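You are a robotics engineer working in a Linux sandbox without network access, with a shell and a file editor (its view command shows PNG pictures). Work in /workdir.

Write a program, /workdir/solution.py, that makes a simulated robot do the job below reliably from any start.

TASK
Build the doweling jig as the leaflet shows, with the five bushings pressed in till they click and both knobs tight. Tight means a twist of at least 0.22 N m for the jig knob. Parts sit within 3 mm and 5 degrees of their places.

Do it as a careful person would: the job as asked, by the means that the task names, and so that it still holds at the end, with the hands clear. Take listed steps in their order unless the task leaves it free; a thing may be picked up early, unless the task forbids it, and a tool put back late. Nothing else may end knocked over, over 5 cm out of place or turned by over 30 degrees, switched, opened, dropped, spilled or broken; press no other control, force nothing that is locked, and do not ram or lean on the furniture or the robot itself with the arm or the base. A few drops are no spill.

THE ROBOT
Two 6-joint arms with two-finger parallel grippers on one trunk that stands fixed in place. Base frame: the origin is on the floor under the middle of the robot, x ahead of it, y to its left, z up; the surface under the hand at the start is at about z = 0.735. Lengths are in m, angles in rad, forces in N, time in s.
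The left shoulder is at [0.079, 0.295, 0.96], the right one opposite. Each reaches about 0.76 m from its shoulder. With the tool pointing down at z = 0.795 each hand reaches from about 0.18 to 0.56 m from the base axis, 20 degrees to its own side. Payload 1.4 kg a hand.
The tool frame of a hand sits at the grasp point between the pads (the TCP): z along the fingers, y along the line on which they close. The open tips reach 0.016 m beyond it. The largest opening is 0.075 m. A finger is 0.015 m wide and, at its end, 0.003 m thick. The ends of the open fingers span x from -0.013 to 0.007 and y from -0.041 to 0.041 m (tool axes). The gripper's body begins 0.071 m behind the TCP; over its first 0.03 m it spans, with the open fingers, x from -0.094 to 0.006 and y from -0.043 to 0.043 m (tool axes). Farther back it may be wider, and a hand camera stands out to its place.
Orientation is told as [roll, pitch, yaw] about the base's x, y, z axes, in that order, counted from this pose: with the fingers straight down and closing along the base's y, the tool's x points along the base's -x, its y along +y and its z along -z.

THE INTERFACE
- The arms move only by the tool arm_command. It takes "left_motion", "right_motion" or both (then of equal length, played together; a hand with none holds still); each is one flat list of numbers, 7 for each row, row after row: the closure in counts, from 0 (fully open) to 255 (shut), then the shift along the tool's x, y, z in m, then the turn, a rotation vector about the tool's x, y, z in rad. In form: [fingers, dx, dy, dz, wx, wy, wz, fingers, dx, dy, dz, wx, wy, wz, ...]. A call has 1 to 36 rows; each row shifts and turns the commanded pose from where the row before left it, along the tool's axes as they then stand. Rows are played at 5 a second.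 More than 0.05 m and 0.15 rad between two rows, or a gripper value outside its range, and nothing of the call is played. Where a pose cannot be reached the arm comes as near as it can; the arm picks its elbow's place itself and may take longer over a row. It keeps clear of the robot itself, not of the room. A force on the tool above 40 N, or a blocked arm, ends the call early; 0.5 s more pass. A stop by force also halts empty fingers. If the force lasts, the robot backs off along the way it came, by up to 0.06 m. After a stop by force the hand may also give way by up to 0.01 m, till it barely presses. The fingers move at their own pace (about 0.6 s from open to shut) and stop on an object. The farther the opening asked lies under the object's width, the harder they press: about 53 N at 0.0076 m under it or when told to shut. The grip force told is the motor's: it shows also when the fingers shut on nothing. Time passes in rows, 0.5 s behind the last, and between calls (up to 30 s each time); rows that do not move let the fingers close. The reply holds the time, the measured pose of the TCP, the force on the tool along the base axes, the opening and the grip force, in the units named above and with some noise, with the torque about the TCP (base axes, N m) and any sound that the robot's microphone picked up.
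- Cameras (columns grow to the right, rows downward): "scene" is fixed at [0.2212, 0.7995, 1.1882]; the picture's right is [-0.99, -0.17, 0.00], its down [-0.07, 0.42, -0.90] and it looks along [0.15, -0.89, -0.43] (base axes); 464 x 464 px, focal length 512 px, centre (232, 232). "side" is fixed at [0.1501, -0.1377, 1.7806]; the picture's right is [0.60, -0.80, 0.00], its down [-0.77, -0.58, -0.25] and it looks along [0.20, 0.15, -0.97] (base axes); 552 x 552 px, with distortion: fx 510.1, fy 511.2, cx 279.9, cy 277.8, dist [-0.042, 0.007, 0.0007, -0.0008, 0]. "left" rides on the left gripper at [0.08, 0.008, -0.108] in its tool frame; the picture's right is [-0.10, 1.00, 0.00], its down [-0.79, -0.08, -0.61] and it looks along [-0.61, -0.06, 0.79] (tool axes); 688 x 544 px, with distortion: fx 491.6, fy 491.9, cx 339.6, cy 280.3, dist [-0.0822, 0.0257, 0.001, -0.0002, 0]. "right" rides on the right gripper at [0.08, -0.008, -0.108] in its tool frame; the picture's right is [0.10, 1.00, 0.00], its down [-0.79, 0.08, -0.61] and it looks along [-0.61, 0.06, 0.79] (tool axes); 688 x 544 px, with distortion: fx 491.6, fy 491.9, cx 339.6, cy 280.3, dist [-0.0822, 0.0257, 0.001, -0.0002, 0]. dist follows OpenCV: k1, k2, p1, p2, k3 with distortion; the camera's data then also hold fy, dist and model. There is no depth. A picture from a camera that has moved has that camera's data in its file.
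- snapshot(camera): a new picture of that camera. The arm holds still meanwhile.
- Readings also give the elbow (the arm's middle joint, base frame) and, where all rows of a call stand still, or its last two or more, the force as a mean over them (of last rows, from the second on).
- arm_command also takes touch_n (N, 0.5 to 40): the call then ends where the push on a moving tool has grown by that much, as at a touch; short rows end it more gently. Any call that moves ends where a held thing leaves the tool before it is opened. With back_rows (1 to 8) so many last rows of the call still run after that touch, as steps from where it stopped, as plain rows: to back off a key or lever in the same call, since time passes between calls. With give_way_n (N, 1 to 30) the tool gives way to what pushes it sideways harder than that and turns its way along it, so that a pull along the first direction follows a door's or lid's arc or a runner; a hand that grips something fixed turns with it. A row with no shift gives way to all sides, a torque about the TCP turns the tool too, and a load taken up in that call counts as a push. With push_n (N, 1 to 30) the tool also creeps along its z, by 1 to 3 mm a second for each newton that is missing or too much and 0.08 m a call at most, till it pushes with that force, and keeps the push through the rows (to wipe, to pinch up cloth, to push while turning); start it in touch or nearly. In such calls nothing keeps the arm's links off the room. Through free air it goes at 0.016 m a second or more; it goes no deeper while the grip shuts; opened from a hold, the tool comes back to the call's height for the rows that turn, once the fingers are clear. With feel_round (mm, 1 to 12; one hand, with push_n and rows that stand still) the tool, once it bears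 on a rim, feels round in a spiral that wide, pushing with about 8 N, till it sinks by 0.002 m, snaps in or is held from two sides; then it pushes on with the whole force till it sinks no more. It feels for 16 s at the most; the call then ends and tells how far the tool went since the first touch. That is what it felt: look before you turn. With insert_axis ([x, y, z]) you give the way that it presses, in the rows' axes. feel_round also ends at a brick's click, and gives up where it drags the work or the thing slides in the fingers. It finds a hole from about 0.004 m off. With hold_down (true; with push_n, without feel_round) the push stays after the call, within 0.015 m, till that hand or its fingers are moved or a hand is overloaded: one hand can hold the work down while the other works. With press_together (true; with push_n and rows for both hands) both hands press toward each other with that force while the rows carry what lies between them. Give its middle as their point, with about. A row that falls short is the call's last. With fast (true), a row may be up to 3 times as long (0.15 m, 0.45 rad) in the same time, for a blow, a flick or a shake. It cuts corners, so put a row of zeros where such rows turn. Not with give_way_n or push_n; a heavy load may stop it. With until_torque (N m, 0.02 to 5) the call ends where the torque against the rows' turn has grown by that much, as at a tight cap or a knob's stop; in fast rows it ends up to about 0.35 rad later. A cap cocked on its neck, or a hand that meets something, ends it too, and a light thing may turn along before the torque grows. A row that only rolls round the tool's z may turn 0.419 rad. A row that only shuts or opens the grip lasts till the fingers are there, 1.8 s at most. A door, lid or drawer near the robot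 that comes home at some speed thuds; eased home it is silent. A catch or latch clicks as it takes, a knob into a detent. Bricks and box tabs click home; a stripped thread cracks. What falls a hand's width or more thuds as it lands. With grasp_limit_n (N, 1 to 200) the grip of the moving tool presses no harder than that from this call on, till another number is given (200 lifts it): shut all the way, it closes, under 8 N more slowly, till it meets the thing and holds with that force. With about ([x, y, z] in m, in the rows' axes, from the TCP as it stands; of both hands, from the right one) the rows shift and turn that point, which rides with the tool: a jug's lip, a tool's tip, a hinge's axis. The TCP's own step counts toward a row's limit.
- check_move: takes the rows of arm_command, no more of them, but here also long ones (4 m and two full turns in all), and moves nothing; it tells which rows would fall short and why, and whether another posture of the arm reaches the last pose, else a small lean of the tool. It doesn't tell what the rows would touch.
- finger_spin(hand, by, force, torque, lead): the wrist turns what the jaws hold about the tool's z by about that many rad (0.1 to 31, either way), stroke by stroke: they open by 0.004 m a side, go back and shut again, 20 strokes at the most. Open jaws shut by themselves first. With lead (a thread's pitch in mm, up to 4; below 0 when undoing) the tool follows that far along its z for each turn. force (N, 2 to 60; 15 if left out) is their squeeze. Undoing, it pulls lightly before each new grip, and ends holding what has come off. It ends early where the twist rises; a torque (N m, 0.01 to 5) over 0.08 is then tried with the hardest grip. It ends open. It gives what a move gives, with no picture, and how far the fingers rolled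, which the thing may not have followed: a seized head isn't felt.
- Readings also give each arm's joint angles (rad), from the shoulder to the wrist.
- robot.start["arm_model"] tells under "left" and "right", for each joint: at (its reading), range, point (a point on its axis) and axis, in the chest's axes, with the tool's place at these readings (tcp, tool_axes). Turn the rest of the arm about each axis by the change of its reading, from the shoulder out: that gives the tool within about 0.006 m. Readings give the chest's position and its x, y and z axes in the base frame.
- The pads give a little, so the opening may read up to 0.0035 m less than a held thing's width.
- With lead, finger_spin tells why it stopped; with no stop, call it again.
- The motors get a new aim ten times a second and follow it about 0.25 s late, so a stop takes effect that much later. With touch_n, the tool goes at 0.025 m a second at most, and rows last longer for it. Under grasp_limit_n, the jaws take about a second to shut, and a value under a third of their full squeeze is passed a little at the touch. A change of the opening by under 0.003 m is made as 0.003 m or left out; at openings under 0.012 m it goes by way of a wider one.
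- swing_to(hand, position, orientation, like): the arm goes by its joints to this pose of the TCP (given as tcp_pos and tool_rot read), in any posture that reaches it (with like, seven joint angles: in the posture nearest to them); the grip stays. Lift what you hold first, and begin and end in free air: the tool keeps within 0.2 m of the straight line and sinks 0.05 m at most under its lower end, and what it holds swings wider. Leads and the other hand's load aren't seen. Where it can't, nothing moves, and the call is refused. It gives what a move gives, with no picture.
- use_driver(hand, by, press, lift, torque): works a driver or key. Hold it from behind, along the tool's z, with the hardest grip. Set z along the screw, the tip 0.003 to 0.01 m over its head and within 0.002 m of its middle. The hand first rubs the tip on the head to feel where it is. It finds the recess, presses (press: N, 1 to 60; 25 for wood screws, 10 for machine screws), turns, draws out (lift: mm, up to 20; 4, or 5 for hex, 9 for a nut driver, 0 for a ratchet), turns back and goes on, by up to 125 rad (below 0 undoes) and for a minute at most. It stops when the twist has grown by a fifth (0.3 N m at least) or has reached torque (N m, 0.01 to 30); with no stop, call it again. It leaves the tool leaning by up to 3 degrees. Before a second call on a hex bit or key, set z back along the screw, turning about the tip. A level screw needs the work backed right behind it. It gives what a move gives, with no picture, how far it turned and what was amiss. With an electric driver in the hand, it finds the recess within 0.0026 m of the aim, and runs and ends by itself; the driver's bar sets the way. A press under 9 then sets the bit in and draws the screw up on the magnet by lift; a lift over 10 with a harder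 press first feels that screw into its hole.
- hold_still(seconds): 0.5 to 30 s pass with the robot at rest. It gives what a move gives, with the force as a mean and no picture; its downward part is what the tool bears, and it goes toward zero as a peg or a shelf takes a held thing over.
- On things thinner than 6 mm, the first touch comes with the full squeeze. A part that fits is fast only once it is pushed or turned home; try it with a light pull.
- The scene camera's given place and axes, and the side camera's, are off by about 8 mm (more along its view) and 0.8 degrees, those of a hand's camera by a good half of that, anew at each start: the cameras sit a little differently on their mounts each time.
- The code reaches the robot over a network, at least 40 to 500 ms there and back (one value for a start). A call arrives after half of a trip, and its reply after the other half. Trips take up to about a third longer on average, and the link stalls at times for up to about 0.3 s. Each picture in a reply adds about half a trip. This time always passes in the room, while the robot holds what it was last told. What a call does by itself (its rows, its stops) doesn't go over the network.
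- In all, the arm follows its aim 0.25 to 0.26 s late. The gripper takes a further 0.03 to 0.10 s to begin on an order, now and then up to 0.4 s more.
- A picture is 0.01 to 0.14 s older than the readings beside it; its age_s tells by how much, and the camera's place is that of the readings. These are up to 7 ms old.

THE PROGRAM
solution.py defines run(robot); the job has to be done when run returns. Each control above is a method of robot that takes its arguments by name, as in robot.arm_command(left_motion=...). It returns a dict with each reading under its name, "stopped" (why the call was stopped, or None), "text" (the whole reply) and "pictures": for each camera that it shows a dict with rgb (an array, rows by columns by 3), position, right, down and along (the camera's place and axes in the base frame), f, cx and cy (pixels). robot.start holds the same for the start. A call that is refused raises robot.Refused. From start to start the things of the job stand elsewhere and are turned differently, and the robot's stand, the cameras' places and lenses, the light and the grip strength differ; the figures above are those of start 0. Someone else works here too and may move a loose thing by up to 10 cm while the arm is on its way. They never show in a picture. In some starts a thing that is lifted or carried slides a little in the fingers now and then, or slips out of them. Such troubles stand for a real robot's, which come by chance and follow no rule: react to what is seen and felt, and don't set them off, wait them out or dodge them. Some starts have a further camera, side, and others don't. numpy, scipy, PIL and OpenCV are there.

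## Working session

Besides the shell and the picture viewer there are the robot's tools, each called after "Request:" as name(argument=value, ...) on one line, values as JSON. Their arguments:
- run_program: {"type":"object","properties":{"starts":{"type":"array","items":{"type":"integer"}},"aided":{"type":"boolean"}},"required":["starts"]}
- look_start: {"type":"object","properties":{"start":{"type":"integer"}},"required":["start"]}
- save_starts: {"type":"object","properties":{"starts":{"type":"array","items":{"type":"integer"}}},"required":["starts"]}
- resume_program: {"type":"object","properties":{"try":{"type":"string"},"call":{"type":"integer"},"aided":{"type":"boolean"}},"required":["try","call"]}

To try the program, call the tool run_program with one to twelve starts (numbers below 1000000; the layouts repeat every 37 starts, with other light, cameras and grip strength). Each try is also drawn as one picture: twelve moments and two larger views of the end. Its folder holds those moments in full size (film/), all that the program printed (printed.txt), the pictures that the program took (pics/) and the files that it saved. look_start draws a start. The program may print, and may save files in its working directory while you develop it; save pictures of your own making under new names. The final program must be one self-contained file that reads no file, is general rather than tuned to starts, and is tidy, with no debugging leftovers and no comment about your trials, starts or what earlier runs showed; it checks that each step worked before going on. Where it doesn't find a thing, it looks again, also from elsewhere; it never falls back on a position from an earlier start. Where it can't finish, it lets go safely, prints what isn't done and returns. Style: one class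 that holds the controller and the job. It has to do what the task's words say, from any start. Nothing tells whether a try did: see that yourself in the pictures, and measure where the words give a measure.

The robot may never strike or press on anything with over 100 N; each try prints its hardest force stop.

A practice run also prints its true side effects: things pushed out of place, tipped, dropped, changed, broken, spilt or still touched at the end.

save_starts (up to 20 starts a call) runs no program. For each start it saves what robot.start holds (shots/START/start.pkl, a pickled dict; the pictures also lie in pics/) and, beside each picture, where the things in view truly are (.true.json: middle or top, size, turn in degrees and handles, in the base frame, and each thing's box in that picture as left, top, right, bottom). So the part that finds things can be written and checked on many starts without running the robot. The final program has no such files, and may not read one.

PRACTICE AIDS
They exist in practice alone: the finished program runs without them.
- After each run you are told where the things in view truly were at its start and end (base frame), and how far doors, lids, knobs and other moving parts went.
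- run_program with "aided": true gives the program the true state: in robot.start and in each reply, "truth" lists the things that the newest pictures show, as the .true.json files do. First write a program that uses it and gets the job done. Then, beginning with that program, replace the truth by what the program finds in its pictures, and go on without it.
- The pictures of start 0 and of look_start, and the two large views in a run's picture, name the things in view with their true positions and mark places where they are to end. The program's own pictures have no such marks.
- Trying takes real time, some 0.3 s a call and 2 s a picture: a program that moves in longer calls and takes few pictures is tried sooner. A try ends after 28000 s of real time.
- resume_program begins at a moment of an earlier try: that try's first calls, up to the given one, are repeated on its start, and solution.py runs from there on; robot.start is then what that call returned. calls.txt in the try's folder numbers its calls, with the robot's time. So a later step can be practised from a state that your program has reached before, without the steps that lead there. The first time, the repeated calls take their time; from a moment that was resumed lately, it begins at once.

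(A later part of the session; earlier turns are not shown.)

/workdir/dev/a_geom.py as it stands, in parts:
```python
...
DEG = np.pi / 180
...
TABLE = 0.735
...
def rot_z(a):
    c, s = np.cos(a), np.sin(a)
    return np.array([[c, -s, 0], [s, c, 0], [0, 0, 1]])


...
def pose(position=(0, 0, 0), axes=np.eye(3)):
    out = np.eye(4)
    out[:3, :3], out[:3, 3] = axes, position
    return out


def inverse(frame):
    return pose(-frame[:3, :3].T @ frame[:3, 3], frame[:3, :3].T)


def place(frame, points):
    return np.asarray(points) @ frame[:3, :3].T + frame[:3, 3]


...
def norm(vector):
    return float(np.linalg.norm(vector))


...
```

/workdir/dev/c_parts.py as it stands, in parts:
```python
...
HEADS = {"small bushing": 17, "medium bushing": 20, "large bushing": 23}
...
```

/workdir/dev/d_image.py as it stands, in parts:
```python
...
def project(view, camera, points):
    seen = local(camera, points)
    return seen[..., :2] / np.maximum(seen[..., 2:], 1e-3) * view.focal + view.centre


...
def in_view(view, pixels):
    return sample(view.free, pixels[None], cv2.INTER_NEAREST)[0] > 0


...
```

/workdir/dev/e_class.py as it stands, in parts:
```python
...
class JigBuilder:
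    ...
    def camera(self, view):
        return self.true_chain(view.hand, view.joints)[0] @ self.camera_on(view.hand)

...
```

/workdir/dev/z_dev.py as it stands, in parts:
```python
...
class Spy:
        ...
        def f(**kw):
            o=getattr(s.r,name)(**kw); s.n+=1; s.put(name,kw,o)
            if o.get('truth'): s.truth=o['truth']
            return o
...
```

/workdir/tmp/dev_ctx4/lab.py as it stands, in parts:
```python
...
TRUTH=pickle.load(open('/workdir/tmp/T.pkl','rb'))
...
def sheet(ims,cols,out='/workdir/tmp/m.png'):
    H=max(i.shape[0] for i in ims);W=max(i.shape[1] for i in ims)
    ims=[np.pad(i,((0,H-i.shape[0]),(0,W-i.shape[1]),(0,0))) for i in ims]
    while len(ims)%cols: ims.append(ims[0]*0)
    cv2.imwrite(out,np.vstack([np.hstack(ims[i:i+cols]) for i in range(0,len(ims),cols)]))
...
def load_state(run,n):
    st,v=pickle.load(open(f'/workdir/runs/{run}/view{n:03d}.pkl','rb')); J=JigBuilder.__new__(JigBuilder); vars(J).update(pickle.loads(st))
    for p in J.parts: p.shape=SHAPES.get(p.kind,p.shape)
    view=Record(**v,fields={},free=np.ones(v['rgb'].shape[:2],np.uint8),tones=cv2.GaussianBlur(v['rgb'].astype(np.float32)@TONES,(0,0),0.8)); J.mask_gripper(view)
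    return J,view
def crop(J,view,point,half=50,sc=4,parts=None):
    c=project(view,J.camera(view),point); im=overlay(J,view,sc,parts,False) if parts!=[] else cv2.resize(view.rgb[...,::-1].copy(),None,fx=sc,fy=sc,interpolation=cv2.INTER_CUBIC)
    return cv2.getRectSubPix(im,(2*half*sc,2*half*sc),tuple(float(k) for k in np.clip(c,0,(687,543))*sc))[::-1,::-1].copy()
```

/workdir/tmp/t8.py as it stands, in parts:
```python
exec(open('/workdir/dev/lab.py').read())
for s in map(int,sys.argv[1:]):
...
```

Request:
run_program(starts=[0,1,14,20], aided=true)

```text
start 0: the program ran to its end; ended at 930 s after 536 calls; force stops 0; side effects: none; picture: runs/017_start0/film.png
truly, at the start (base frame, m): jig bed middle [0.433, -0.066, 0.79], turned -85.0 degrees; jig fence middle [0.272, -0.187, 0.751], turned -141.0 degrees; jig stop middle [0.36, -0.303, 0.749], turned 163.0 degrees; guide bar middle [0.277, 0.147, 0.745], turned -96.0 degrees; turned spacer middle [0.378, 0.235, 0.755], turned 60.0 degrees; thick jig washer middle [0.486, -0.253, 0.739], turned -164.0 degrees; turned spacer middle [0.368, 0.322, 0.755], turned -2.0 degrees; thick jig washer middle [0.463, -0.354, 0.739], turned -36.0 degrees; small drill bushing middle [0.525, 0.294, 0.743], turned 178.0 degrees; medium drill bushing middle [0.361, 0.172, 0.744], turned -35.0 degrees; large drill bushing middle [0.542, 0.021, 0.748], turned -114.0 degrees; medium drill bushing middle [0.379, 0.11, 0.744], turned 168.0 degrees; small drill bushing middle [0.583, -0.056, 0.743], turned -147.0 degrees; jig knob middle [0.263, -0.044, 0.748], turned 93.0 degrees; jig knob middle [0.559, -0.115, 0.748], turned 19.0 degrees; bushing holder middle [0.542, 0.218, 0.748], turned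 -74.0 degrees
truly, at the end (base frame, m): jig bed middle [0.434, -0.063, 0.79], turned -81.0 degrees; jig fence middle [0.462, -0.058, 0.783], turned -81.0 degrees; jig stop middle [0.408, 0.004, 0.781], turned 99.0 degrees; guide bar middle [0.427, -0.064, 0.817], turned -81.0 degrees; turned spacer middle [0.409, 0.045, 0.787], turned -12.0 degrees; thick jig washer middle [0.486, -0.253, 0.739], turned -164.0 degrees; turned spacer middle [0.444, -0.172, 0.787], turned -81.0 degrees; thick jig washer middle [0.463, -0.354, 0.739], turned -36.0 degrees; small drill bushing middle [0.417, -0.003, 0.824], turned -138.0 degrees; medium drill bushing middle [0.36, 0.17, 0.744], turned -80.0 degrees; large drill bushing middle [0.542, 0.021, 0.748], turned -114.0 degrees; medium drill bushing middle [0.379, 0.108, 0.744], turned -144.0 degrees; small drill bushing middle [0.583, -0.056, 0.743], turned -147.0 degrees; jig knob middle [0.263, -0.044, 0.748], turned 93.0 degrees; jig knob middle [0.559, -0.115, 0.748], turned 19.0 degrees; raised panel middle [0.366, 0.46, 0.746], turned -93.0 degrees
 [('medium', 0.12), ('medium', -0.09)]
[497 866s]   look_at [0.46 0.48 0.75] 0.1 ['left']
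[497 866s]    sightings [0.46 0.48] [('medium', -0.21), ('medium', -0.75)]
[500 869s]   look_at [0.58 0.47 0.74] 0.1 ['left']
[500 869s]    sightings [0.58 0.47] [('medium', -0.09), ('medium', -0.57)]
[500 869s] plan small bushing left cost 1.0 stage False lean 29>50 roll 0 aslant 0 1s
[503 875s]   sight small bushing 0.85 in tool [-0.06 -0.05  0.18] [-0.03 -0.05 -0.04]
[503 875s]   refind small bushing 0.25 TRUE [0.374, 0.296, 0.743] y144.0 t79
[508 883s]   picked small bushing width 15.5/17 52.8
[511 892s]   sight bed 0.88 in tool [-0.34 -1.81 -0.05] [ 0.84  0.05 -0.94]
[511 892s]   sight bar 0.93 in tool [0.16 0.13 0.08] [-0.35 -0.01  0.26]
[511 892s]   sight small bushing 0.86 in tool [-1.87 -0.19  0.96] [-0.3  -0.77 -0.36]
[515 896s]   sight bed 0.87 in tool [ 1.17 -0.76  1.3 ] [ 0.31  0.1  -0.26]
[515 896s]   sight bar 0.93 in tool [ 0.01 -0.07  0.25] [-0.   -0.03 -0.  ]
[515 896s]   sight small bushing 0.88 in tool [-0.64 -0.02  0.79] [-0.13 -0.1  -0.16]
[520 903s]   feed 5 calls from [-0.23 -0.56 17.58] [-0.26 -0.08 -0.1 ] to [0.31 0.07 2.18] [-0.5, -0.6, 0.3] TRUE [0.416, -0.003, 0.83] y-138.0 t2
[523 906s]   sight small bushing 0.88 in tool [ 0.4  -0.96  2.  ] [ 0.2   0.08 -0.06]
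[526 911s]   sight bed 0.84 in tool [ 2.85 -0.87  1.3 ] [ 0.1   0.11 -0.4 ]
[526 911s]   sight bar 0.80 in tool [-0.35  0.33 -1.77] [-0.16 -0.06 -0.01]
[530 917s]   press 8 [-2.3, 0.9, 7.5] [-0.55  0.6  -2.75] lean 0
[531 919s]   press 16 [-0.8, 0.0, 14.7] [-1.02  0.49 -4.32] lean 0
[532 920s]   ! arm_command None ['heard: snap']
[532 920s]   press 22 [-0.6, -0.4, 19.8] [-1.48  0.7  -6.4 ] lean 0
[533 922s] == checkpoint medium bushing
[533 922s] MISHAP no medium bushing was found
Trying again: no medium bushing was found.
[535 924s] MISHAP no medium bushing was found
Trying again: no medium bushing was found.
[535 924s] MISHAP no medium bushing was found
Trying again: no medium bushing was found.
[535 924s] MISHAP no medium bushing was found
Trying again: no medium bushing was found.
[535 924s] MISHAP no medium bushing was found
Trying again: no medium bushing was found.
[535 924s] MISHAP no medium bushing was found
Trying again: no medium bushing was found.
[535 924s] MISHAP no medium bushing was found
Trying again: no medium bushing was found.
Stopped: no medium bushing was found.
Not done: medium bushing, large bushing, medium bushing, small bushing, washer, washer, knob, knob.

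start 1: the program ran to its end; ended at 776 s after 483 calls; force stops 0; side effects: none; picture: runs/017_start1/film.png
truly, at the start (base frame, m): jig bed middle [0.449, -0.211, 0.79], turned -86.0 degrees; jig fence middle [0.584, -0.071, 0.751], turned -87.0 degrees; jig stop middle [0.339, -0.299, 0.749], turned 1.0 degrees; guide bar middle [0.341, -0.114, 0.745], turned 88.0 degrees; turned spacer middle [0.568, 0.077, 0.755], turned 174.0 degrees; thick jig washer middle [0.482, -0.427, 0.739], turned 37.0 degrees; turned spacer middle [0.339, 0.183, 0.755], turned -156.0 degrees; thick jig washer middle [0.569, -0.321, 0.739], turned -129.0 degrees; small drill bushing middle [0.403, 0.072, 0.743], turned -125.0 degrees; medium drill bushing middle [0.688, 0.091, 0.744], turned -34.0 degrees; large drill bushing middle [0.313, 0.102, 0.748], turned 144.0 degrees; medium drill bushing middle [0.236, -0.223, 0.744], turned -141.0 degrees; small drill bushing middle [0.275, -0.161, 0.743], turned 175.0 degrees; jig knob middle [0.351, -0.434, 0.748], turned 19.0 degrees; jig knob middle [0.572, -0.414, 0.748], turned -178.0 degrees; raised panel middle [0.366, 0.36, 0.746], turned -93.0 degrees
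truly, at the end (base frame, m): jig bed middle [0.449, -0.211, 0.79], turned -86.0 degrees; jig fence middle [0.477, -0.209, 0.783], turned -86.0 degrees; jig stop middle [0.429, -0.143, 0.781], turned 95.0 degrees; guide bar middle [0.44, -0.211, 0.817], turned -86.0 degrees; turned spacer middle [0.45, -0.322, 0.787], turned -150.0 degrees; thick jig washer middle [0.482, -0.427, 0.739], turned 37.0 degrees; turned spacer middle [0.433, -0.103, 0.787], turned -167.0 degrees; thick jig washer middle [0.569, -0.321, 0.739], turned -129.0 degrees; small drill bushing middle [0.403, 0.072, 0.743], turned -125.0 degrees; medium drill bushing middle [0.438, -0.178, 0.824], turned 177.0 degrees; large drill bushing middle [0.44, -0.211, 0.824], turned 60.0 degrees; medium drill bushing middle [0.235, -0.222, 0.744], turned 170.0 degrees; small drill bushing middle [0.435, -0.149, 0.824], turned 38.0 degrees; jig knob middle [0.351, -0.434, 0.748], turned 19.0 degrees; jig knob middle [0.572, -0.414, 0.748], turned -178.0 degrees; raised panel middle [0.366, 0.36, 0.746], turned -93.0 degrees
1, 14.1] [ 0.02 -0.2  -2.21] lean 0
[442 718s]   press 22 [-1.4, -0.4, 19.7] [-0.13 -0.7  -2.91] lean 0
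[443 720s]   ! arm_command None ['heard: snap']
[443 720s]   press 27 [-0.2, -1.3, 25.0] [-0.21 -0.7  -4.71] lean 0
[444 721s] == checkpoint large bushing
[444 721s] plan large bushing right cost 0.0 stage False lean 0>0 roll 0 aslant 0 1s
[447 729s]   sight large bushing 0.88 in tool [ 0.56 -0.15 -0.92] [ 0.06 -0.03  0.04]
[447 729s]   refind large bushing 0.77 TRUE [0.313, 0.102, 0.748] y144.0 t0
[457 742s]   picked large bushing width 21.4/23 58.2
[460 746s]   sight bed 0.76 in tool [-0.33 -0.92  0.16] [ 0.12 -0.15  0.17]
[460 746s]   sight bar 0.72 in tool [0.11 0.6  0.36] [ 0.15 -0.15 -0.03]
[460 746s]   sight large bushing 0.85 in tool [1.24 0.08 0.19] [-0.07  0.38  0.  ]
[462 748s]   sight bed 0.76 in tool [-1.42 -0.5  -0.36] [ 0.06 -0.25 -0.13]
[462 748s]   sight bar 0.78 in tool [-0.38  0.62  0.5 ] [ 0.13 -0.02 -0.1 ]
[462 748s]   sight large bushing 0.83 in tool [ 0.02  0.01 -0.06] [-0.13  0.16  0.  ]
[466 753s]   feed 4 calls from [-0.04 -0.44 18.97] [-0.02  0.53 -0.29] to [-0.44  0.12  2.63] [0.2, -0.3, 0.4] TRUE [0.44, -0.212, 0.827] y60.0 t2
[469 756s]   sight large bushing 0.89 in tool [-2.    0.04  1.81] [ 0.04 -0.27 -0.12]
[472 759s]   sight bed 0.81 in tool [-0.12 -1.3   0.46] [ 0.03 -0.02  0.1 ]
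[472 759s]   sight bar 0.91 in tool [ 0.17  0.07 -0.  ] [ 0.03 -0.07 -0.02]
[476 765s]   press 8 [-0.4, -0.7, 5.9] [-0.11  0.78 -0.8 ] lean 0
[477 766s]   press 16 [-0.8, 0.6, 14.2] [-0.11  0.88 -1.9 ] lean 0
[478 767s]   press 22 [-0.4, 0.0, 20.5] [-0.42  1.75 -2.9 ] lean 0
[479 769s]   ! arm_command None ['heard: snap']
[479 769s]   press 27 [-0.3, -0.8, 24.9] [-0.79  1.44 -3.99] lean 0
[480 770s] == checkpoint medium bushing
[480 770s] MISHAP no medium bushing was found
Trying again: no medium bushing was found.
[482 773s] MISHAP no medium bushing was found
Trying again: no medium bushing was found.
[482 773s] MISHAP no medium bushing was found
Trying again: no medium bushing was found.
[482 773s] MISHAP no medium bushing was found
Trying again: no medium bushing was found.
[482 773s] MISHAP no medium bushing was found
Trying again: no medium bushing was found.
[482 773s] MISHAP no medium bushing was found
Trying again: no medium bushing was found.
[482 773s] MISHAP no medium bushing was found
Trying again: no medium bushing was found.
Stopped: no medium bushing was found.
Not done: medium bushing, small bushing, washer, washer, knob, knob.

start 14: the program ran to its end; ended at 490 s after 340 calls; force stops 0; side effects: none; picture: runs/017_start14/film.png
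truly, at the start (base frame, m): jig bed middle [0.432, -0.14, 0.79], turned -97.0 degrees; jig fence middle [0.541, -0.19, 0.751], turned -101.0 degrees; jig stop middle [0.515, -0.325, 0.749], turned 111.0 degrees; guide bar middle [0.312, -0.127, 0.745], turned -98.0 degrees; turned spacer middle [0.293, 0.1, 0.755], turned -123.0 degrees; thick jig washer middle [0.254, -0.371, 0.739], turned -139.0 degrees; turned spacer middle [0.243, -0.005, 0.755], turned -150.0 degrees; thick jig washer middle [0.279, -0.307, 0.739], turned 39.0 degrees; small drill bushing middle [0.307, 0.035, 0.743], turned 173.0 degrees; medium drill bushing middle [0.611, 0.075, 0.744], turned -76.0 degrees; large drill bushing middle [0.359, 0.065, 0.748], turned -27.0 degrees; medium drill bushing middle [0.322, 0.199, 0.744], turned 60.0 degrees; small drill bushing middle [0.536, 0.174, 0.743], turned -151.0 degrees; jig knob middle [0.238, -0.211, 0.748], turned 2.0 degrees; jig knob middle [0.342, -0.401, 0.748], turned -25.0 degrees; bushing holder middle [0.511, 0.089, 0.748], turned -88.0 degrees
truly, at the end (base frame, m): jig bed middle [0.432, -0.14, 0.79], turned -96.0 degrees; jig fence middle [0.459, -0.143, 0.783], turned -96.0 degrees; jig stop middle [0.425, -0.069, 0.781], turned 83.0 degrees; guide bar middle [0.424, -0.139, 0.817], turned -96.0 degrees; turned spacer middle [0.436, -0.029, 0.787], turned -178.0 degrees; thick jig washer middle [0.254, -0.371, 0.739], turned -139.0 degrees; turned spacer middle [0.412, -0.248, 0.787], turned 104.0 degrees; thick jig washer middle [0.279, -0.307, 0.739], turned 39.0 degrees; small drill bushing middle [0.307, 0.035, 0.743], turned 173.0 degrees; medium drill bushing middle [0.611, 0.075, 0.744], turned -76.0 degrees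; large drill bushing middle [0.359, 0.065, 0.748], turned -27.0 degrees; medium drill bushing middle [0.322, 0.199, 0.744], turned 60.0 degrees; small drill bushing middle [0.536, 0.174, 0.743], turned -151.0 degrees; jig knob middle [0.238, -0.211, 0.748], turned 2.0 degrees; jig knob middle [0.342, -0.401, 0.748], turned -25.0 degrees; bushing holder middle [0.511, 0.089, 0.748], turned -88.0 degrees
icked spacer width 27.0/30 50.8
[275 401s]   sight bed 0.83 in tool [ 0.06 -0.3  -0.12] [0.01 0.12 0.01]
[275 401s]   sight spacer 0.93 in tool [-0.69  0.2  -0.81] [-0.3   0.12  0.  ]
[277 402s]   sight bed 0.84 in tool [-0.06 -0.02 -0.31] [-0.06  0.02 -0.03]
[277 402s]   sight spacer 0.93 in tool [ 0.01  0.   -0.02] [-0.02 -0.02  0.  ]
[293 425s]   feed 16 calls from [ 0.64 -0.14 78.95] [-0.02  0.2  -0.2 ] to [-0.28  0.1  -0.26] [-0.6, -0.3, 3.0] TRUE [0.412, -0.248, 0.787] y104.0 t0
[296 427s]   sight spacer 0.88 in tool [ 0.82 -0.66  0.51] [ 0.18 -0.08 -0.09]
[297 428s] == checkpoint bar
[297 428s] plan bar right cost 0.0 stage False lean 0>0 roll 0 aslant 0 1s
[300 436s]   sight bar 0.97 in tool [ 0.43  0.13 -0.51] [ 0.01  0.09 -0.02]
[300 436s]   refind bar 0.62 TRUE [0.312, -0.127, 0.745] y-98.0 t0
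[306 443s]   picked bar width 37.4/38 50.8
[309 446s]   sight bed 0.96 in tool [ 0.29 -1.15  0.16] [ 0.13  0.05 -0.1 ]
[309 446s]   sight bar 0.90 in tool [ 0.01  0.   -0.64] [ 0.07 -0.01  0.09]
[311 448s]   sight bed 0.96 in tool [ 0.37 -0.65 -0.24] [0.09 0.05 0.04]
[311 448s]   sight bar 0.87 in tool [-0.17 -0.04  0.15] [ 0.09 -0.18 -0.03]
[327 470s]   feed 15 calls from [-0.17 -0.28 38.77] [ 0.2  -0.18  0.08] to [-0.44 -0.18  1.34] [-1.0, 1.5, 1.4] TRUE [0.424, -0.139, 0.819] y-96.0 t1
[330 472s]   sight bar 0.86 in tool [-1.2   0.49  0.28] [-0.02 -0.05 -0.11]
[331 474s] == checkpoint small bushing
[331 474s] plan small bushing left cost 1.9 stage False lean 17>65 roll 0 aslant 0 2s
[335 483s]   refind small bushing 0.1 TRUE [0.307, 0.035, 0.743] y173.0 t79
[335 483s]   picked small bushing width 39.0/17 0.0
[335 483s] MISHAP the small bushing is not where it was
Trying again: the small bushing is not where it was.
[340 490s]   look_at [0.31 0.03 0.73] 0.2 ['left']
on.py", line 979, in identify
    looks = np.array([self.surroundings(view, kind, frame) for view in views])
                      ~~~~~~~~~~~~~~~~~^^^^^^^^^^^^^^^^^^^
  File "solution.py", line 956, in surroundings
    paint_out(outside, project(view, camera, place(frame, outline([solid], eye, 0.002)[0])), 1)
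    ~~~~~~~~~^^^^^^^^^^^^^^^^^^^^^^^^^^^^^^^^^^^^^^^^^^^^^^^^^^^^^^^^^^^^^^^^^^^^^^^^^^^^^^^^^^
  File "solution.py", line 551, in paint_out
    cv2.fillConvexPoly(free, hull, 0)
    ~~~~~~~~~~~~~~~~~~^^^^^^^^^^^^^^^
cv2.error: OpenCV(4.12.0) /io/opencv/modules/imgproc/src/drawing.cpp:2404: error: (-215:Assertion failed) points.checkVector(2, CV_32S) >= 0 in function 'fillConvexPoly'

start 20: the program ran to its end; ended at 589 s after 407 calls; force stops 0; side effects: none; picture: runs/017_start20/film.png
truly, at the start (base frame, m): jig bed middle [0.482, -0.04, 0.79], turned -97.0 degrees; jig fence middle [0.582, -0.092, 0.751], turned -92.0 degrees; jig stop middle [0.612, -0.233, 0.749], turned -19.0 degrees; guide bar middle [0.326, -0.008, 0.745], turned 87.0 degrees; turned spacer middle [0.642, 0.257, 0.755], turned -46.0 degrees; thick jig washer middle [0.335, -0.329, 0.739], turned -157.0 degrees; turned spacer middle [0.625, 0.16, 0.755], turned 150.0 degrees; thick jig washer middle [0.532, -0.254, 0.739], turned -64.0 degrees; small drill bushing middle [0.55, 0.293, 0.743], turned -86.0 degrees; medium drill bushing middle [0.454, 0.305, 0.744], turned -32.0 degrees; large drill bushing middle [0.38, 0.247, 0.748], turned -16.0 degrees; medium drill bushing middle [0.62, 0.062, 0.744], turned -87.0 degrees; small drill bushing middle [0.392, 0.158, 0.743], turned -123.0 degrees; jig knob middle [0.4, -0.244, 0.748], turned -85.0 degrees; jig knob middle [0.467, -0.254, 0.748], turned -92.0 degrees; bushing holder middle [0.528, 0.193, 0.748], turned -97.0 degrees
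truly, at the end (base frame, m): jig bed middle [0.482, -0.04, 0.79], turned -97.0 degrees; jig fence middle [0.509, -0.044, 0.783], turned -96.0 degrees; jig stop middle [0.474, 0.031, 0.781], turned -96.0 degrees; guide bar middle [0.474, -0.039, 0.817], turned 83.0 degrees; turned spacer middle [0.461, -0.148, 0.787], turned -126.0 degrees; thick jig washer middle [0.335, -0.329, 0.739], turned -157.0 degrees; turned spacer middle [0.486, 0.07, 0.787], turned -168.0 degrees; thick jig washer middle [0.532, -0.254, 0.739], turned -64.0 degrees; small drill bushing middle [0.55, 0.293, 0.743], turned -86.0 degrees; medium drill bushing middle [0.454, 0.305, 0.744], turned -32.0 degrees; large drill bushing middle [0.38, 0.247, 0.748], turned -16.0 degrees; medium drill bushing middle [0.62, 0.062, 0.744], turned -87.0 degrees; small drill bushing middle [0.481, 0.023, 0.824], turned -137.0 degrees; jig knob middle [0.4, -0.244, 0.748], turned -85.0 degrees; jig knob middle [0.467, -0.254, 0.748], turned -92.0 degrees; raised panel middle [0.416, 0.46, 0.746], turned -93.0 degrees
03] [ 0.04  0.01 -0.  ]
[359 516s]   feed 28 calls from [ 0.04 -0.36 38.66] [ 0.05  0.14 -0.14] to [0.18 0.12 1.48] [-2.1, -0.8, 1.2] TRUE [0.474, -0.039, 0.819] y84.0 t1
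[362 518s]   sight bar 0.87 in tool [-0.64  0.39 -0.15] [-0.    0.1  -0.12]
[363 519s] == checkpoint small bushing
[363 519s] plan small bushing left cost 1.1 stage False lean 24>55 roll 0 aslant 0 1s
[367 527s]   sight small bushing 0.73 in tool [-0.63 -0.12  0.82] [-0.18 -0.14  0.41]
[367 527s]   refind small bushing 0.61 TRUE [0.392, 0.158, 0.743] y-123.0 t79
[373 534s]   picked small bushing width 15.4/17 56.4
[376 539s]   sight bed 0.66 in tool [-1.06 -0.93 -0.3 ] [ 0.11 -0.17 -0.09]
[376 539s]   sight bar 0.80 in tool [ 0.01 -0.14  0.64] [-0.01 -0.22  0.01]
[376 539s]   sight small bushing 0.73 in tool [ 1.9   0.07 -2.12] [-0.2   4.46  0.33]
[378 541s]   sight bed 0.72 in tool [-0.87 -0.26  0.38] [ 0.01 -0.09 -0.05]
[378 541s]   sight bar 0.85 in tool [-0.4  -0.22  1.13] [-0.14 -0.26 -0.28]
[378 541s]   sight small bushing 0.75 in tool [ 0.53  0.01 -0.88] [ 0.    0.16 -0.01]
[390 566s]   feed 11 calls from [ 0.06 -0.19 16.7 ] [ 0.25 -0.29 -0.03] to [-2.7  -0.04  2.62] [0.0, -1.5, 1.8] TRUE [0.48, 0.023, 0.826] y-137.0 t4
[393 568s]   sight small bushing 0.55 in tool [1.4  1.11 1.36] [-0.14  0.04  0.28]
[396 573s]   sight bed 0.79 in tool [-0.03 -0.66 -0.03] [ 0.01 -0.05  0.07]
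[396 573s]   sight bar 0.88 in tool [-0.52  0.69  0.13] [ 0.   -0.08 -0.02]
[401 579s]   press 8 [-1.9, 1.3, 5.6] [-0.53  3.72 -3.42] lean 20
[402 580s]   press 16 [-1.7, 0.4, 13.4] [-1.29  4.31 -4.8 ] lean 20
[403 582s]   ! arm_command None ['heard: snap']
[403 582s]   press 22 [-2.9, 1.2, 20.5] [-2.39  5.03 -7.04] lean 20
[404 583s] == checkpoint medium bushing
[404 583s] MISHAP no medium bushing was found
Trying again: no medium bushing was found.
[406 585s] MISHAP no medium bushing was found
Trying again: no medium bushing was found.
[406 585s] MISHAP no medium bushing was found
Trying again: no medium bushing was found.
[406 585s] MISHAP no medium bushing was found
Trying again: no medium bushing was found.
[406 585s] MISHAP no medium bushing was found
Trying again: no medium bushing was found.
[406 585s] MISHAP no medium bushing was found
Trying again: no medium bushing was found.
[406 585s] MISHAP no medium bushing was found
Trying again: no medium bushing was found.
Stopped: no medium bushing was found.
Not done: medium bushing, large bushing, medium bushing, small bushing, washer, washer, knob, knob.
```

```bash
cd /workdir && grep -v "  sight " runs/017_start0/printed.txt | cut -c1-170 | head -150
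```

```text
[18 24s]   found bar 0.9 [270.23 148.38 735.  ]
[18 24s]   found holder 0.84 [534.36 219.64 735.  ]
[18 24s]   found fence 0.78 [ 264.64 -185.36  735.  ]
[18 24s]   found large bushing 0.79 [536.19  21.87 750.84]
[18 24s]   found washer 0.79 [ 478.54 -250.75  735.04]
[18 24s]   found washer 0.84 [ 455.29 -352.35  734.95]
[18 24s]   found spacer 0.99 [372.29 237.43 735.  ]
[18 24s]   found knob 0.69 [256.86 -42.14 735.  ]
[18 24s]   found stop 0.79 [ 352.79 -302.    735.  ]
[18 24s]   found spacer 0.74 [362.43 322.79 735.  ]
[18 24s]   found knob 0.76 [ 551.36 -113.29  735.  ]
[22 61s]   look_at [0.35 0.17 0.74] 0.1 ['left']
[22 61s]    sightings [0.35 0.17] [('medium', 0.37), ('small ', -0.01)]
[25 64s]   look_at [0.38 0.11 0.74] 0.1 ['left']
[25 64s]    sightings [0.38 0.11] [('medium', 0.16), ('small ', -0.02)]
[29 73s]   look_at [ 0.58 -0.06  0.73] 0.1 ['right']
[29 73s]    sightings [ 0.58 -0.06] [('small ', 0.19), ('medium', 0.13)]
[32 78s]   look_at [ 0.27 -0.07  0.73] 0.1 ['right']
[32 78s]    sightings [ 0.27 -0.07] [('medium', 0.33), ('small ', 0.06)]
[36 88s]   look_at [0.52 0.29 0.73] 0.1 ['left']
[36 88s]    sightings [0.52 0.29] [('small ', 0.49), ('medium', -0.43)]
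[36 88s]   found small bushing 0.49 [521.15 293.12 743.28]
[39 93s]   look_at [0.63 0.05 0.74] 0.1 ['left']
[39 93s]    sightings [0.63 0.05] [('medium', 0.17), ('small ', -0.12)]
[43 102s]   look_at [ 0.76 -0.57  0.74] 0.1 ['right']
[43 102s]    sightings [ 0.76 -0.57] [('small ', 0.08), ('medium', -0.25)]
[47 112s]   look_at [0.58 0.39 0.74] 0.1 ['left']
[47 112s]    sightings [0.58 0.39] [('medium', -0.21), ('small ', -0.25)]
[47 112s] survey 217 s real; lacking ['small bushing', 'medium bushing']
[48 115s]   ! arm_command None ['left hand out of reach, approached as far as the arm can: row 8 (row 8: joint 4 at its end (1 is at the shoulder); short by 0.009 m and 0
[54 124s]   ! arm_command None ['right hand out of reach, approached as far as the arm can: row 20 (row 20: joint 6 at its end (1 is at the shoulder); short by 0.005 m an
[69 162s]   look_at [0.35 0.18 0.74] 0.1 ['left']
[69 162s]    sightings [0.35 0.18] [('medium', 0.33), ('small ', 0.01)]
[73 172s]   look_at [ 0.58 -0.05  0.74] 0.1 ['right']
[73 172s]    sightings [ 0.58 -0.05] [('small ', 0.55), ('medium', -0.12)]
[73 172s]   found small bushing 0.55 [578.49 -52.07 743.29]
[77 182s]   look_at [0.51 0.31 0.74] 0.1 ['left']
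[77 182s]    sightings [0.51 0.31] [('medium', 0.14)]
[80 186s]   look_at [0.37 0.11 0.74] 0.1 ['left']
[80 186s]    sightings [0.37 0.11] [('medium', 0.15)]
[83 190s]   look_at [0.71 0.29 0.74] 0.1 ['left']
[83 190s]    sightings [0.71 0.29] [('medium', 0.11)]
[86 194s]   look_at [0.67 0.29 0.74] 0.1 ['left']
[86 194s]    sightings [0.67 0.29] [('medium', 0.07)]
[89 198s]   look_at [0.34 0.33 0.74] 0.1 ['left']
[89 198s]    sightings [0.34 0.33] [('medium', 0.06)]
[92 202s]   look_at [0.39 0.33 0.74] 0.1 ['left']
[92 202s]    sightings [0.39 0.33] [('medium', 0.06)]
[92 202s] survey 118 s real; lacking ['medium bushing']
[93 206s]   ! arm_command None ['right hand out of reach, approached as far as the arm can: row 13 (row 13: joint 4 at its end (1 is at the shoulder); short by 0.016 m an
[96 208s]   ! arm_command None ['left hand out of reach, approached as far as the arm can: row 3 (row 3: joint 4 at its end (1 is at the shoulder); short by 0.015 m and 0
[102 217s]   ! arm_command None ['left hand out of reach, approached as far as the arm can: row 2 (row 2: joint 4 at its end (1 is at the shoulder); short by 0.008 m and 
[105 219s]   ! arm_command None ['left hand out of reach, approached as far as the arm can: row 2 (row 2: joint 4 at its end (1 is at the shoulder); short by 0.006 m and 
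[114 252s]   look_at [0.35 0.17 0.74] 0.1 ['left']
[114 252s]    sightings [0.35 0.17] [('medium', 0.33)]
[118 256s]   look_at [0.38 0.11 0.74] 0.1 ['left']
[118 256s]    sightings [0.38 0.11] [('medium', 0.11)]
[122 264s]   look_at [ 0.75 -0.29  0.74] 0.1 ['right']
[122 264s]    sightings [ 0.75 -0.29] [('medium', -1.0)]
[126 272s]   look_at [0.72 0.3  0.74] 0.1 ['left']
[126 272s]    sightings [0.72 0.3 ] [('medium', -0.17)]
[130 278s]   look_at [0.39 0.32 0.74] 0.1 ['left']
[130 278s]    sightings [0.39 0.32] [('medium', 0.13)]
[134 285s]   look_at [0.62 0.01 0.74] 0.1 ['left']
[134 285s]    sightings [0.62 0.01] [('medium', 0.06)]
[136 294s]   ! arm_command None ['right hand out of reach, approached as far as the arm can: row 14 (row 14: joint 6 at its end (1 is at the shoulder); short by 0.003 m a
[138 295s]   look_at [ 0.62 -0.42  0.74] 0.1 ['right']
[138 295s]    sightings [ 0.62 -0.42] [('medium', -1.0)]
[141 298s]   look_at [ 0.59 -0.42  0.74] 0.1 ['right']
[141 298s]    sightings [ 0.59 -0.42] [('medium', -0.08)]
[141 298s] survey 133 s real; lacking ['medium bushing']
[141 298s] == checkpoint stop
[141 298s] plan stop right cost 0.2 stage False lean 20>20 roll 0 aslant 0 0s
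[144 306s]   refind stop 0.77 TRUE [0.36, -0.303, 0.749] y163.0 t0
[156 322s]   picked stop width 21.4/22 53.7
[180 366s]   feed 14 calls from [-0.15 -0.18 17.95] [ 0.04 -0.07 -0.19] to [-0.52 -0.57  0.79] [0.8, 0.7, 1.0] TRUE [0.411, 0.002, 0.782] y95.0 t1
[184 371s] == checkpoint fence
[184 371s] plan fence right cost 0.0 stage False lean 0>0 roll 0 aslant 0 2s
[187 376s]   refind fence 0.77 TRUE [0.272, -0.187, 0.751] y-141.0 t0
[196 388s]   picked fence width 19.4/20 52.4
[210 407s]   feed 6 calls from [-0.09  0.08 17.28] [-0.02 -0.18 -0.18] to [-0.63 -0.32 -0.07] [1.0, 0.8, 1.4] TRUE [0.461, -0.064, 0.785] y-85.0 t1
[214 412s] == checkpoint spacer
[214 412s] plan spacer left cost 0.0 stage False lean 0>0 roll 0 aslant 0 1s
[218 421s]   refind spacer 0.91 TRUE [0.378, 0.235, 0.755] y60.0 t0
[226 432s]   picked spacer width 27.2/30 53.0
[256 470s]   feed 21 calls from [-0.18 -0.21 78.91] [ 0.04 -0.06  0.17] to [-0.86  0.23 -0.77] [-0.2, -0.2, 1.9] TRUE [0.415, 0.043, 0.787] y-16.0 t0
[260 475s] == checkpoint spacer
[260 475s] plan spacer left cost 1.0 stage False lean 40>40 roll 0 aslant 0 0s
[263 481s]   refind spacer 0.32 TRUE [0.368, 0.322, 0.755] y-2.0 t0
[273 495s]   picked spacer width 28.1/30 53.2
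[330 579s]   feed 47 calls from [-0.22  0.47 78.95] [0.09 0.05 0.11] to [-0.19  0.76  1.2 ] [-2.1, 1.4, -0.6] TRUE [0.434, -0.176, 0.789] y-85.0 t0
[334 584s] == checkpoint bar
[334 584s] plan bar right cost 0.1 stage False lean 15>15 roll 0 aslant 0 0s
[338 596s]   refind bar 0.72 TRUE [0.277, 0.147, 0.745] y-96.0 t0
[348 610s]   picked bar width 37.4/38 53.1
[369 650s]   feed 14 calls from [-0.31  0.39 38.44] [ 0.02 -0.11 -0.09] to [ 2.64  0.38 37.58] [-1.3, -0.5, 3.5] TRUE [0.426, -0.066, 0.854] y-83.0 t1
[396 695s]   feed 14 calls from [-0.65 -0.2  37.58] [-0.05  0.11  0.1 ] to [-0.53  0.01 36.47] [1.3, -0.5, 2.5] TRUE [0.423, -0.067, 0.854] y-83.0 t0
[424 741s]   feed 16 calls from [-0.27  0.08 40.11] [0.08 0.03 0.13] to [-1.34  0.48 28.54] [0.0, 2.3, 2.4] TRUE [0.423, -0.064, 0.847] y-82.0 t4
[451 780s]   feed 14 calls from [ 0.68  0.23 36.97] [ 0.07  0.11 -0.01] to [ 0.19  0.1  -0.27] [-0.3, -0.4, 0.1] TRUE [0.426, -0.065, 0.817] y-81.0 t1
[455 785s] == checkpoint small bushing
[455 785s] plan small bushing left cost 3.5 stage [0.37 0.29] lean 5>80 roll 0 aslant 0 11s
[459 805s]   refind small bushing 0.27 TRUE [0.525, 0.294, 0.743] y178.0 t79
[468 817s]   picked small bushing width 27.5/28 53.2
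[473 826s]   feed 2 calls from [-1.48 -0.09  7.47] [0.03 0.15 0.25] to [ 0.3   0.31 -0.09] [-0.8, 0.5, -0.5] TRUE [0.371, 0.295, 0.744] y91.0 t80
[476 830s] plan small bushing left cost 0.9 stage False lean 39>40 roll 0 aslant 0 1s
[479 836s]   refind small bushing 0.73 TRUE [0.374, 0.296, 0.743] y144.0 t79
[484 843s]   picked small bushing width 24.7/17 1.2
[484 843s] MISHAP the hand did not get to the small bushing
Trying again: the hand did not get to the small bushing.
[486 846s] plan small bushing left cost 1.0 stage False lean 29>50 roll 0 aslant 0 1s
[489 854s]   refind small bushing 0.23 TRUE [0.374, 0.296, 0.743] y144.0 t79
[489 854s]   picked small bushing width 39.4/17 0.1
[489 854s] MISHAP the small bushing is not where it was
Trying again: the small bushing is not where it was.
[494 860s]   look_at [0.37 0.29 0.73] 0.2 ['left']
[494 860s]    sightings [0.37 0.29] [('small ', 0.62), ('small ', 0.14), ('medium', 0.11)]
[494 860s]   found small bushing 0.62 [365.66 293.63 743.31]
[494 860s]    sightings [0.46 0.48] [('medium', 0.13), ('medium', 0.12)]
[494 860s]    sightings [0.45 0.4 ] [('medium', 0.07), ('medium', 0.02)]
[494 860s]    sightings [0.32 0.44] [('medium', -0.04), ('medium', -0.44)]
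[494 860s]    sightings [0.4  0.43] [('medium', 0.11), ('medium', -0.42)]
[494 860s]    sightings [0.58 0.46] [('medium', 0.13), ('medium', 0.11)]
[494 860s]    sightings [0.58 0.39] [('medium', 0.13), ('medium', 0.01)]
[494 860s]    sightings [0.49 0.38] [('medium', -0.09), ('medium', -0.19)]
[494 860s]    sightings [0.38 0.43] [('medium', -0.08), ('medium', -0.49)]
[494 860s]    sightings [0.55 0.38] [('medium', 0.12), ('medium', -0.09)]
[497 866s]   look_at [0.46 0.48 0.75] 0.1 ['left']
[497 866s]    sightings [0.46 0.48] [('medium', -0.21), ('medium', -0.75)]
[500 869s]   look_at [0.58 0.47 0.74] 0.1 ['left']
[500 869s]    sightings [0.58 0.47] [('medium', -0.09), ('medium', -0.57)]
[500 869s] plan small bushing left cost 1.0 stage False lean 29>50 roll 0 aslant 0 1s
[503 875s]   refind small bushing 0.25 TRUE [0.374, 0.296, 0.743] y144.0 t79
[508 883s]   picked small bushing width 15.5/17 52.8
[520 903s]   feed 5 calls from [-0.23 -0.56 17.58] [-0.26 -0.08 -0.1 ] to [0.31 0.07 2.18] [-0.5, -0.6, 0.3] TRUE [0.416, -0.003, 0.83] y-138.0 t2
[530 917s]   press 8 [-2.3, 0.9, 7.5] [-0.55  0.6  -2.75] lean 0
[531 919s]   press 16 [-0.8, 0.0, 14.7] [-1.02  0.49 -4.32] lean 0
[532 920s]   ! arm_command None ['heard: snap']
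[532 920s]   press 22 [-0.6, -0.4, 19.8] [-1.48  0.7  -6.4 ] lean 0
[533 922s] == checkpoint medium bushing
[533 922s] MISHAP no medium bushing was found
Trying again: no medium bushing was found.
[535 924s] MISHAP no medium bushing was found
Trying again: no medium bushing was found.
[535 924s] MISHAP no medium bushing was found
Trying again: no medium bushing was found.
[535 924s] MISHAP no medium bushing was found
Trying again: no medium bushing was found.
[535 924s] MISHAP no medium bushing was found
Trying again: no medium bushing was found.
[535 924s] MISHAP no medium bushing was found
```

```bash
cd /workdir && cat > tmp/c1.py <<'E'
exec(open('/workdir/dev/lab.py').read())
import re
ims=[]
for s in 0,1,14,20:
    run=f'017_start{s}'
    T=[t for t in TRUTH[s] if t['name']=='jig bed'][0]
    for n in [int(f[-7:-4]) for f in sorted(glob.glob(f'/workdir/runs/{run}/view*.pkl'))]:
        J,v=load_state(run,n)
        if any(x.part is not None and x.kind in HEADS for x in J.seats): break
        G=J.bed.frame@inverse(pose((*T['centre'][:2],TABLE),rot_z(T['yaw']*DEG)))
        cam=J.camera(v)
        for t in TRUTH[s]:
            if t['name'] in('small drill bushing','medium drill bushing'):
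                p=place(G,t['centre']); u=project(v,cam,p); d=norm(cam[:3,3]-p)
                if d<0.27 and in_view(v,u[None])[0]:
                    im=crop(J,v,p,40,2,[]); cv2.putText(im,f"{s}/{n} {t['name'][0]} {d*1000:.0f}",(2,12),0,.45,(0,255,255),1); ims.append(im)
print(len(ims)); sheet(ims[:60],10)
E
python3 tmp/c1.py
```

```text
72
```

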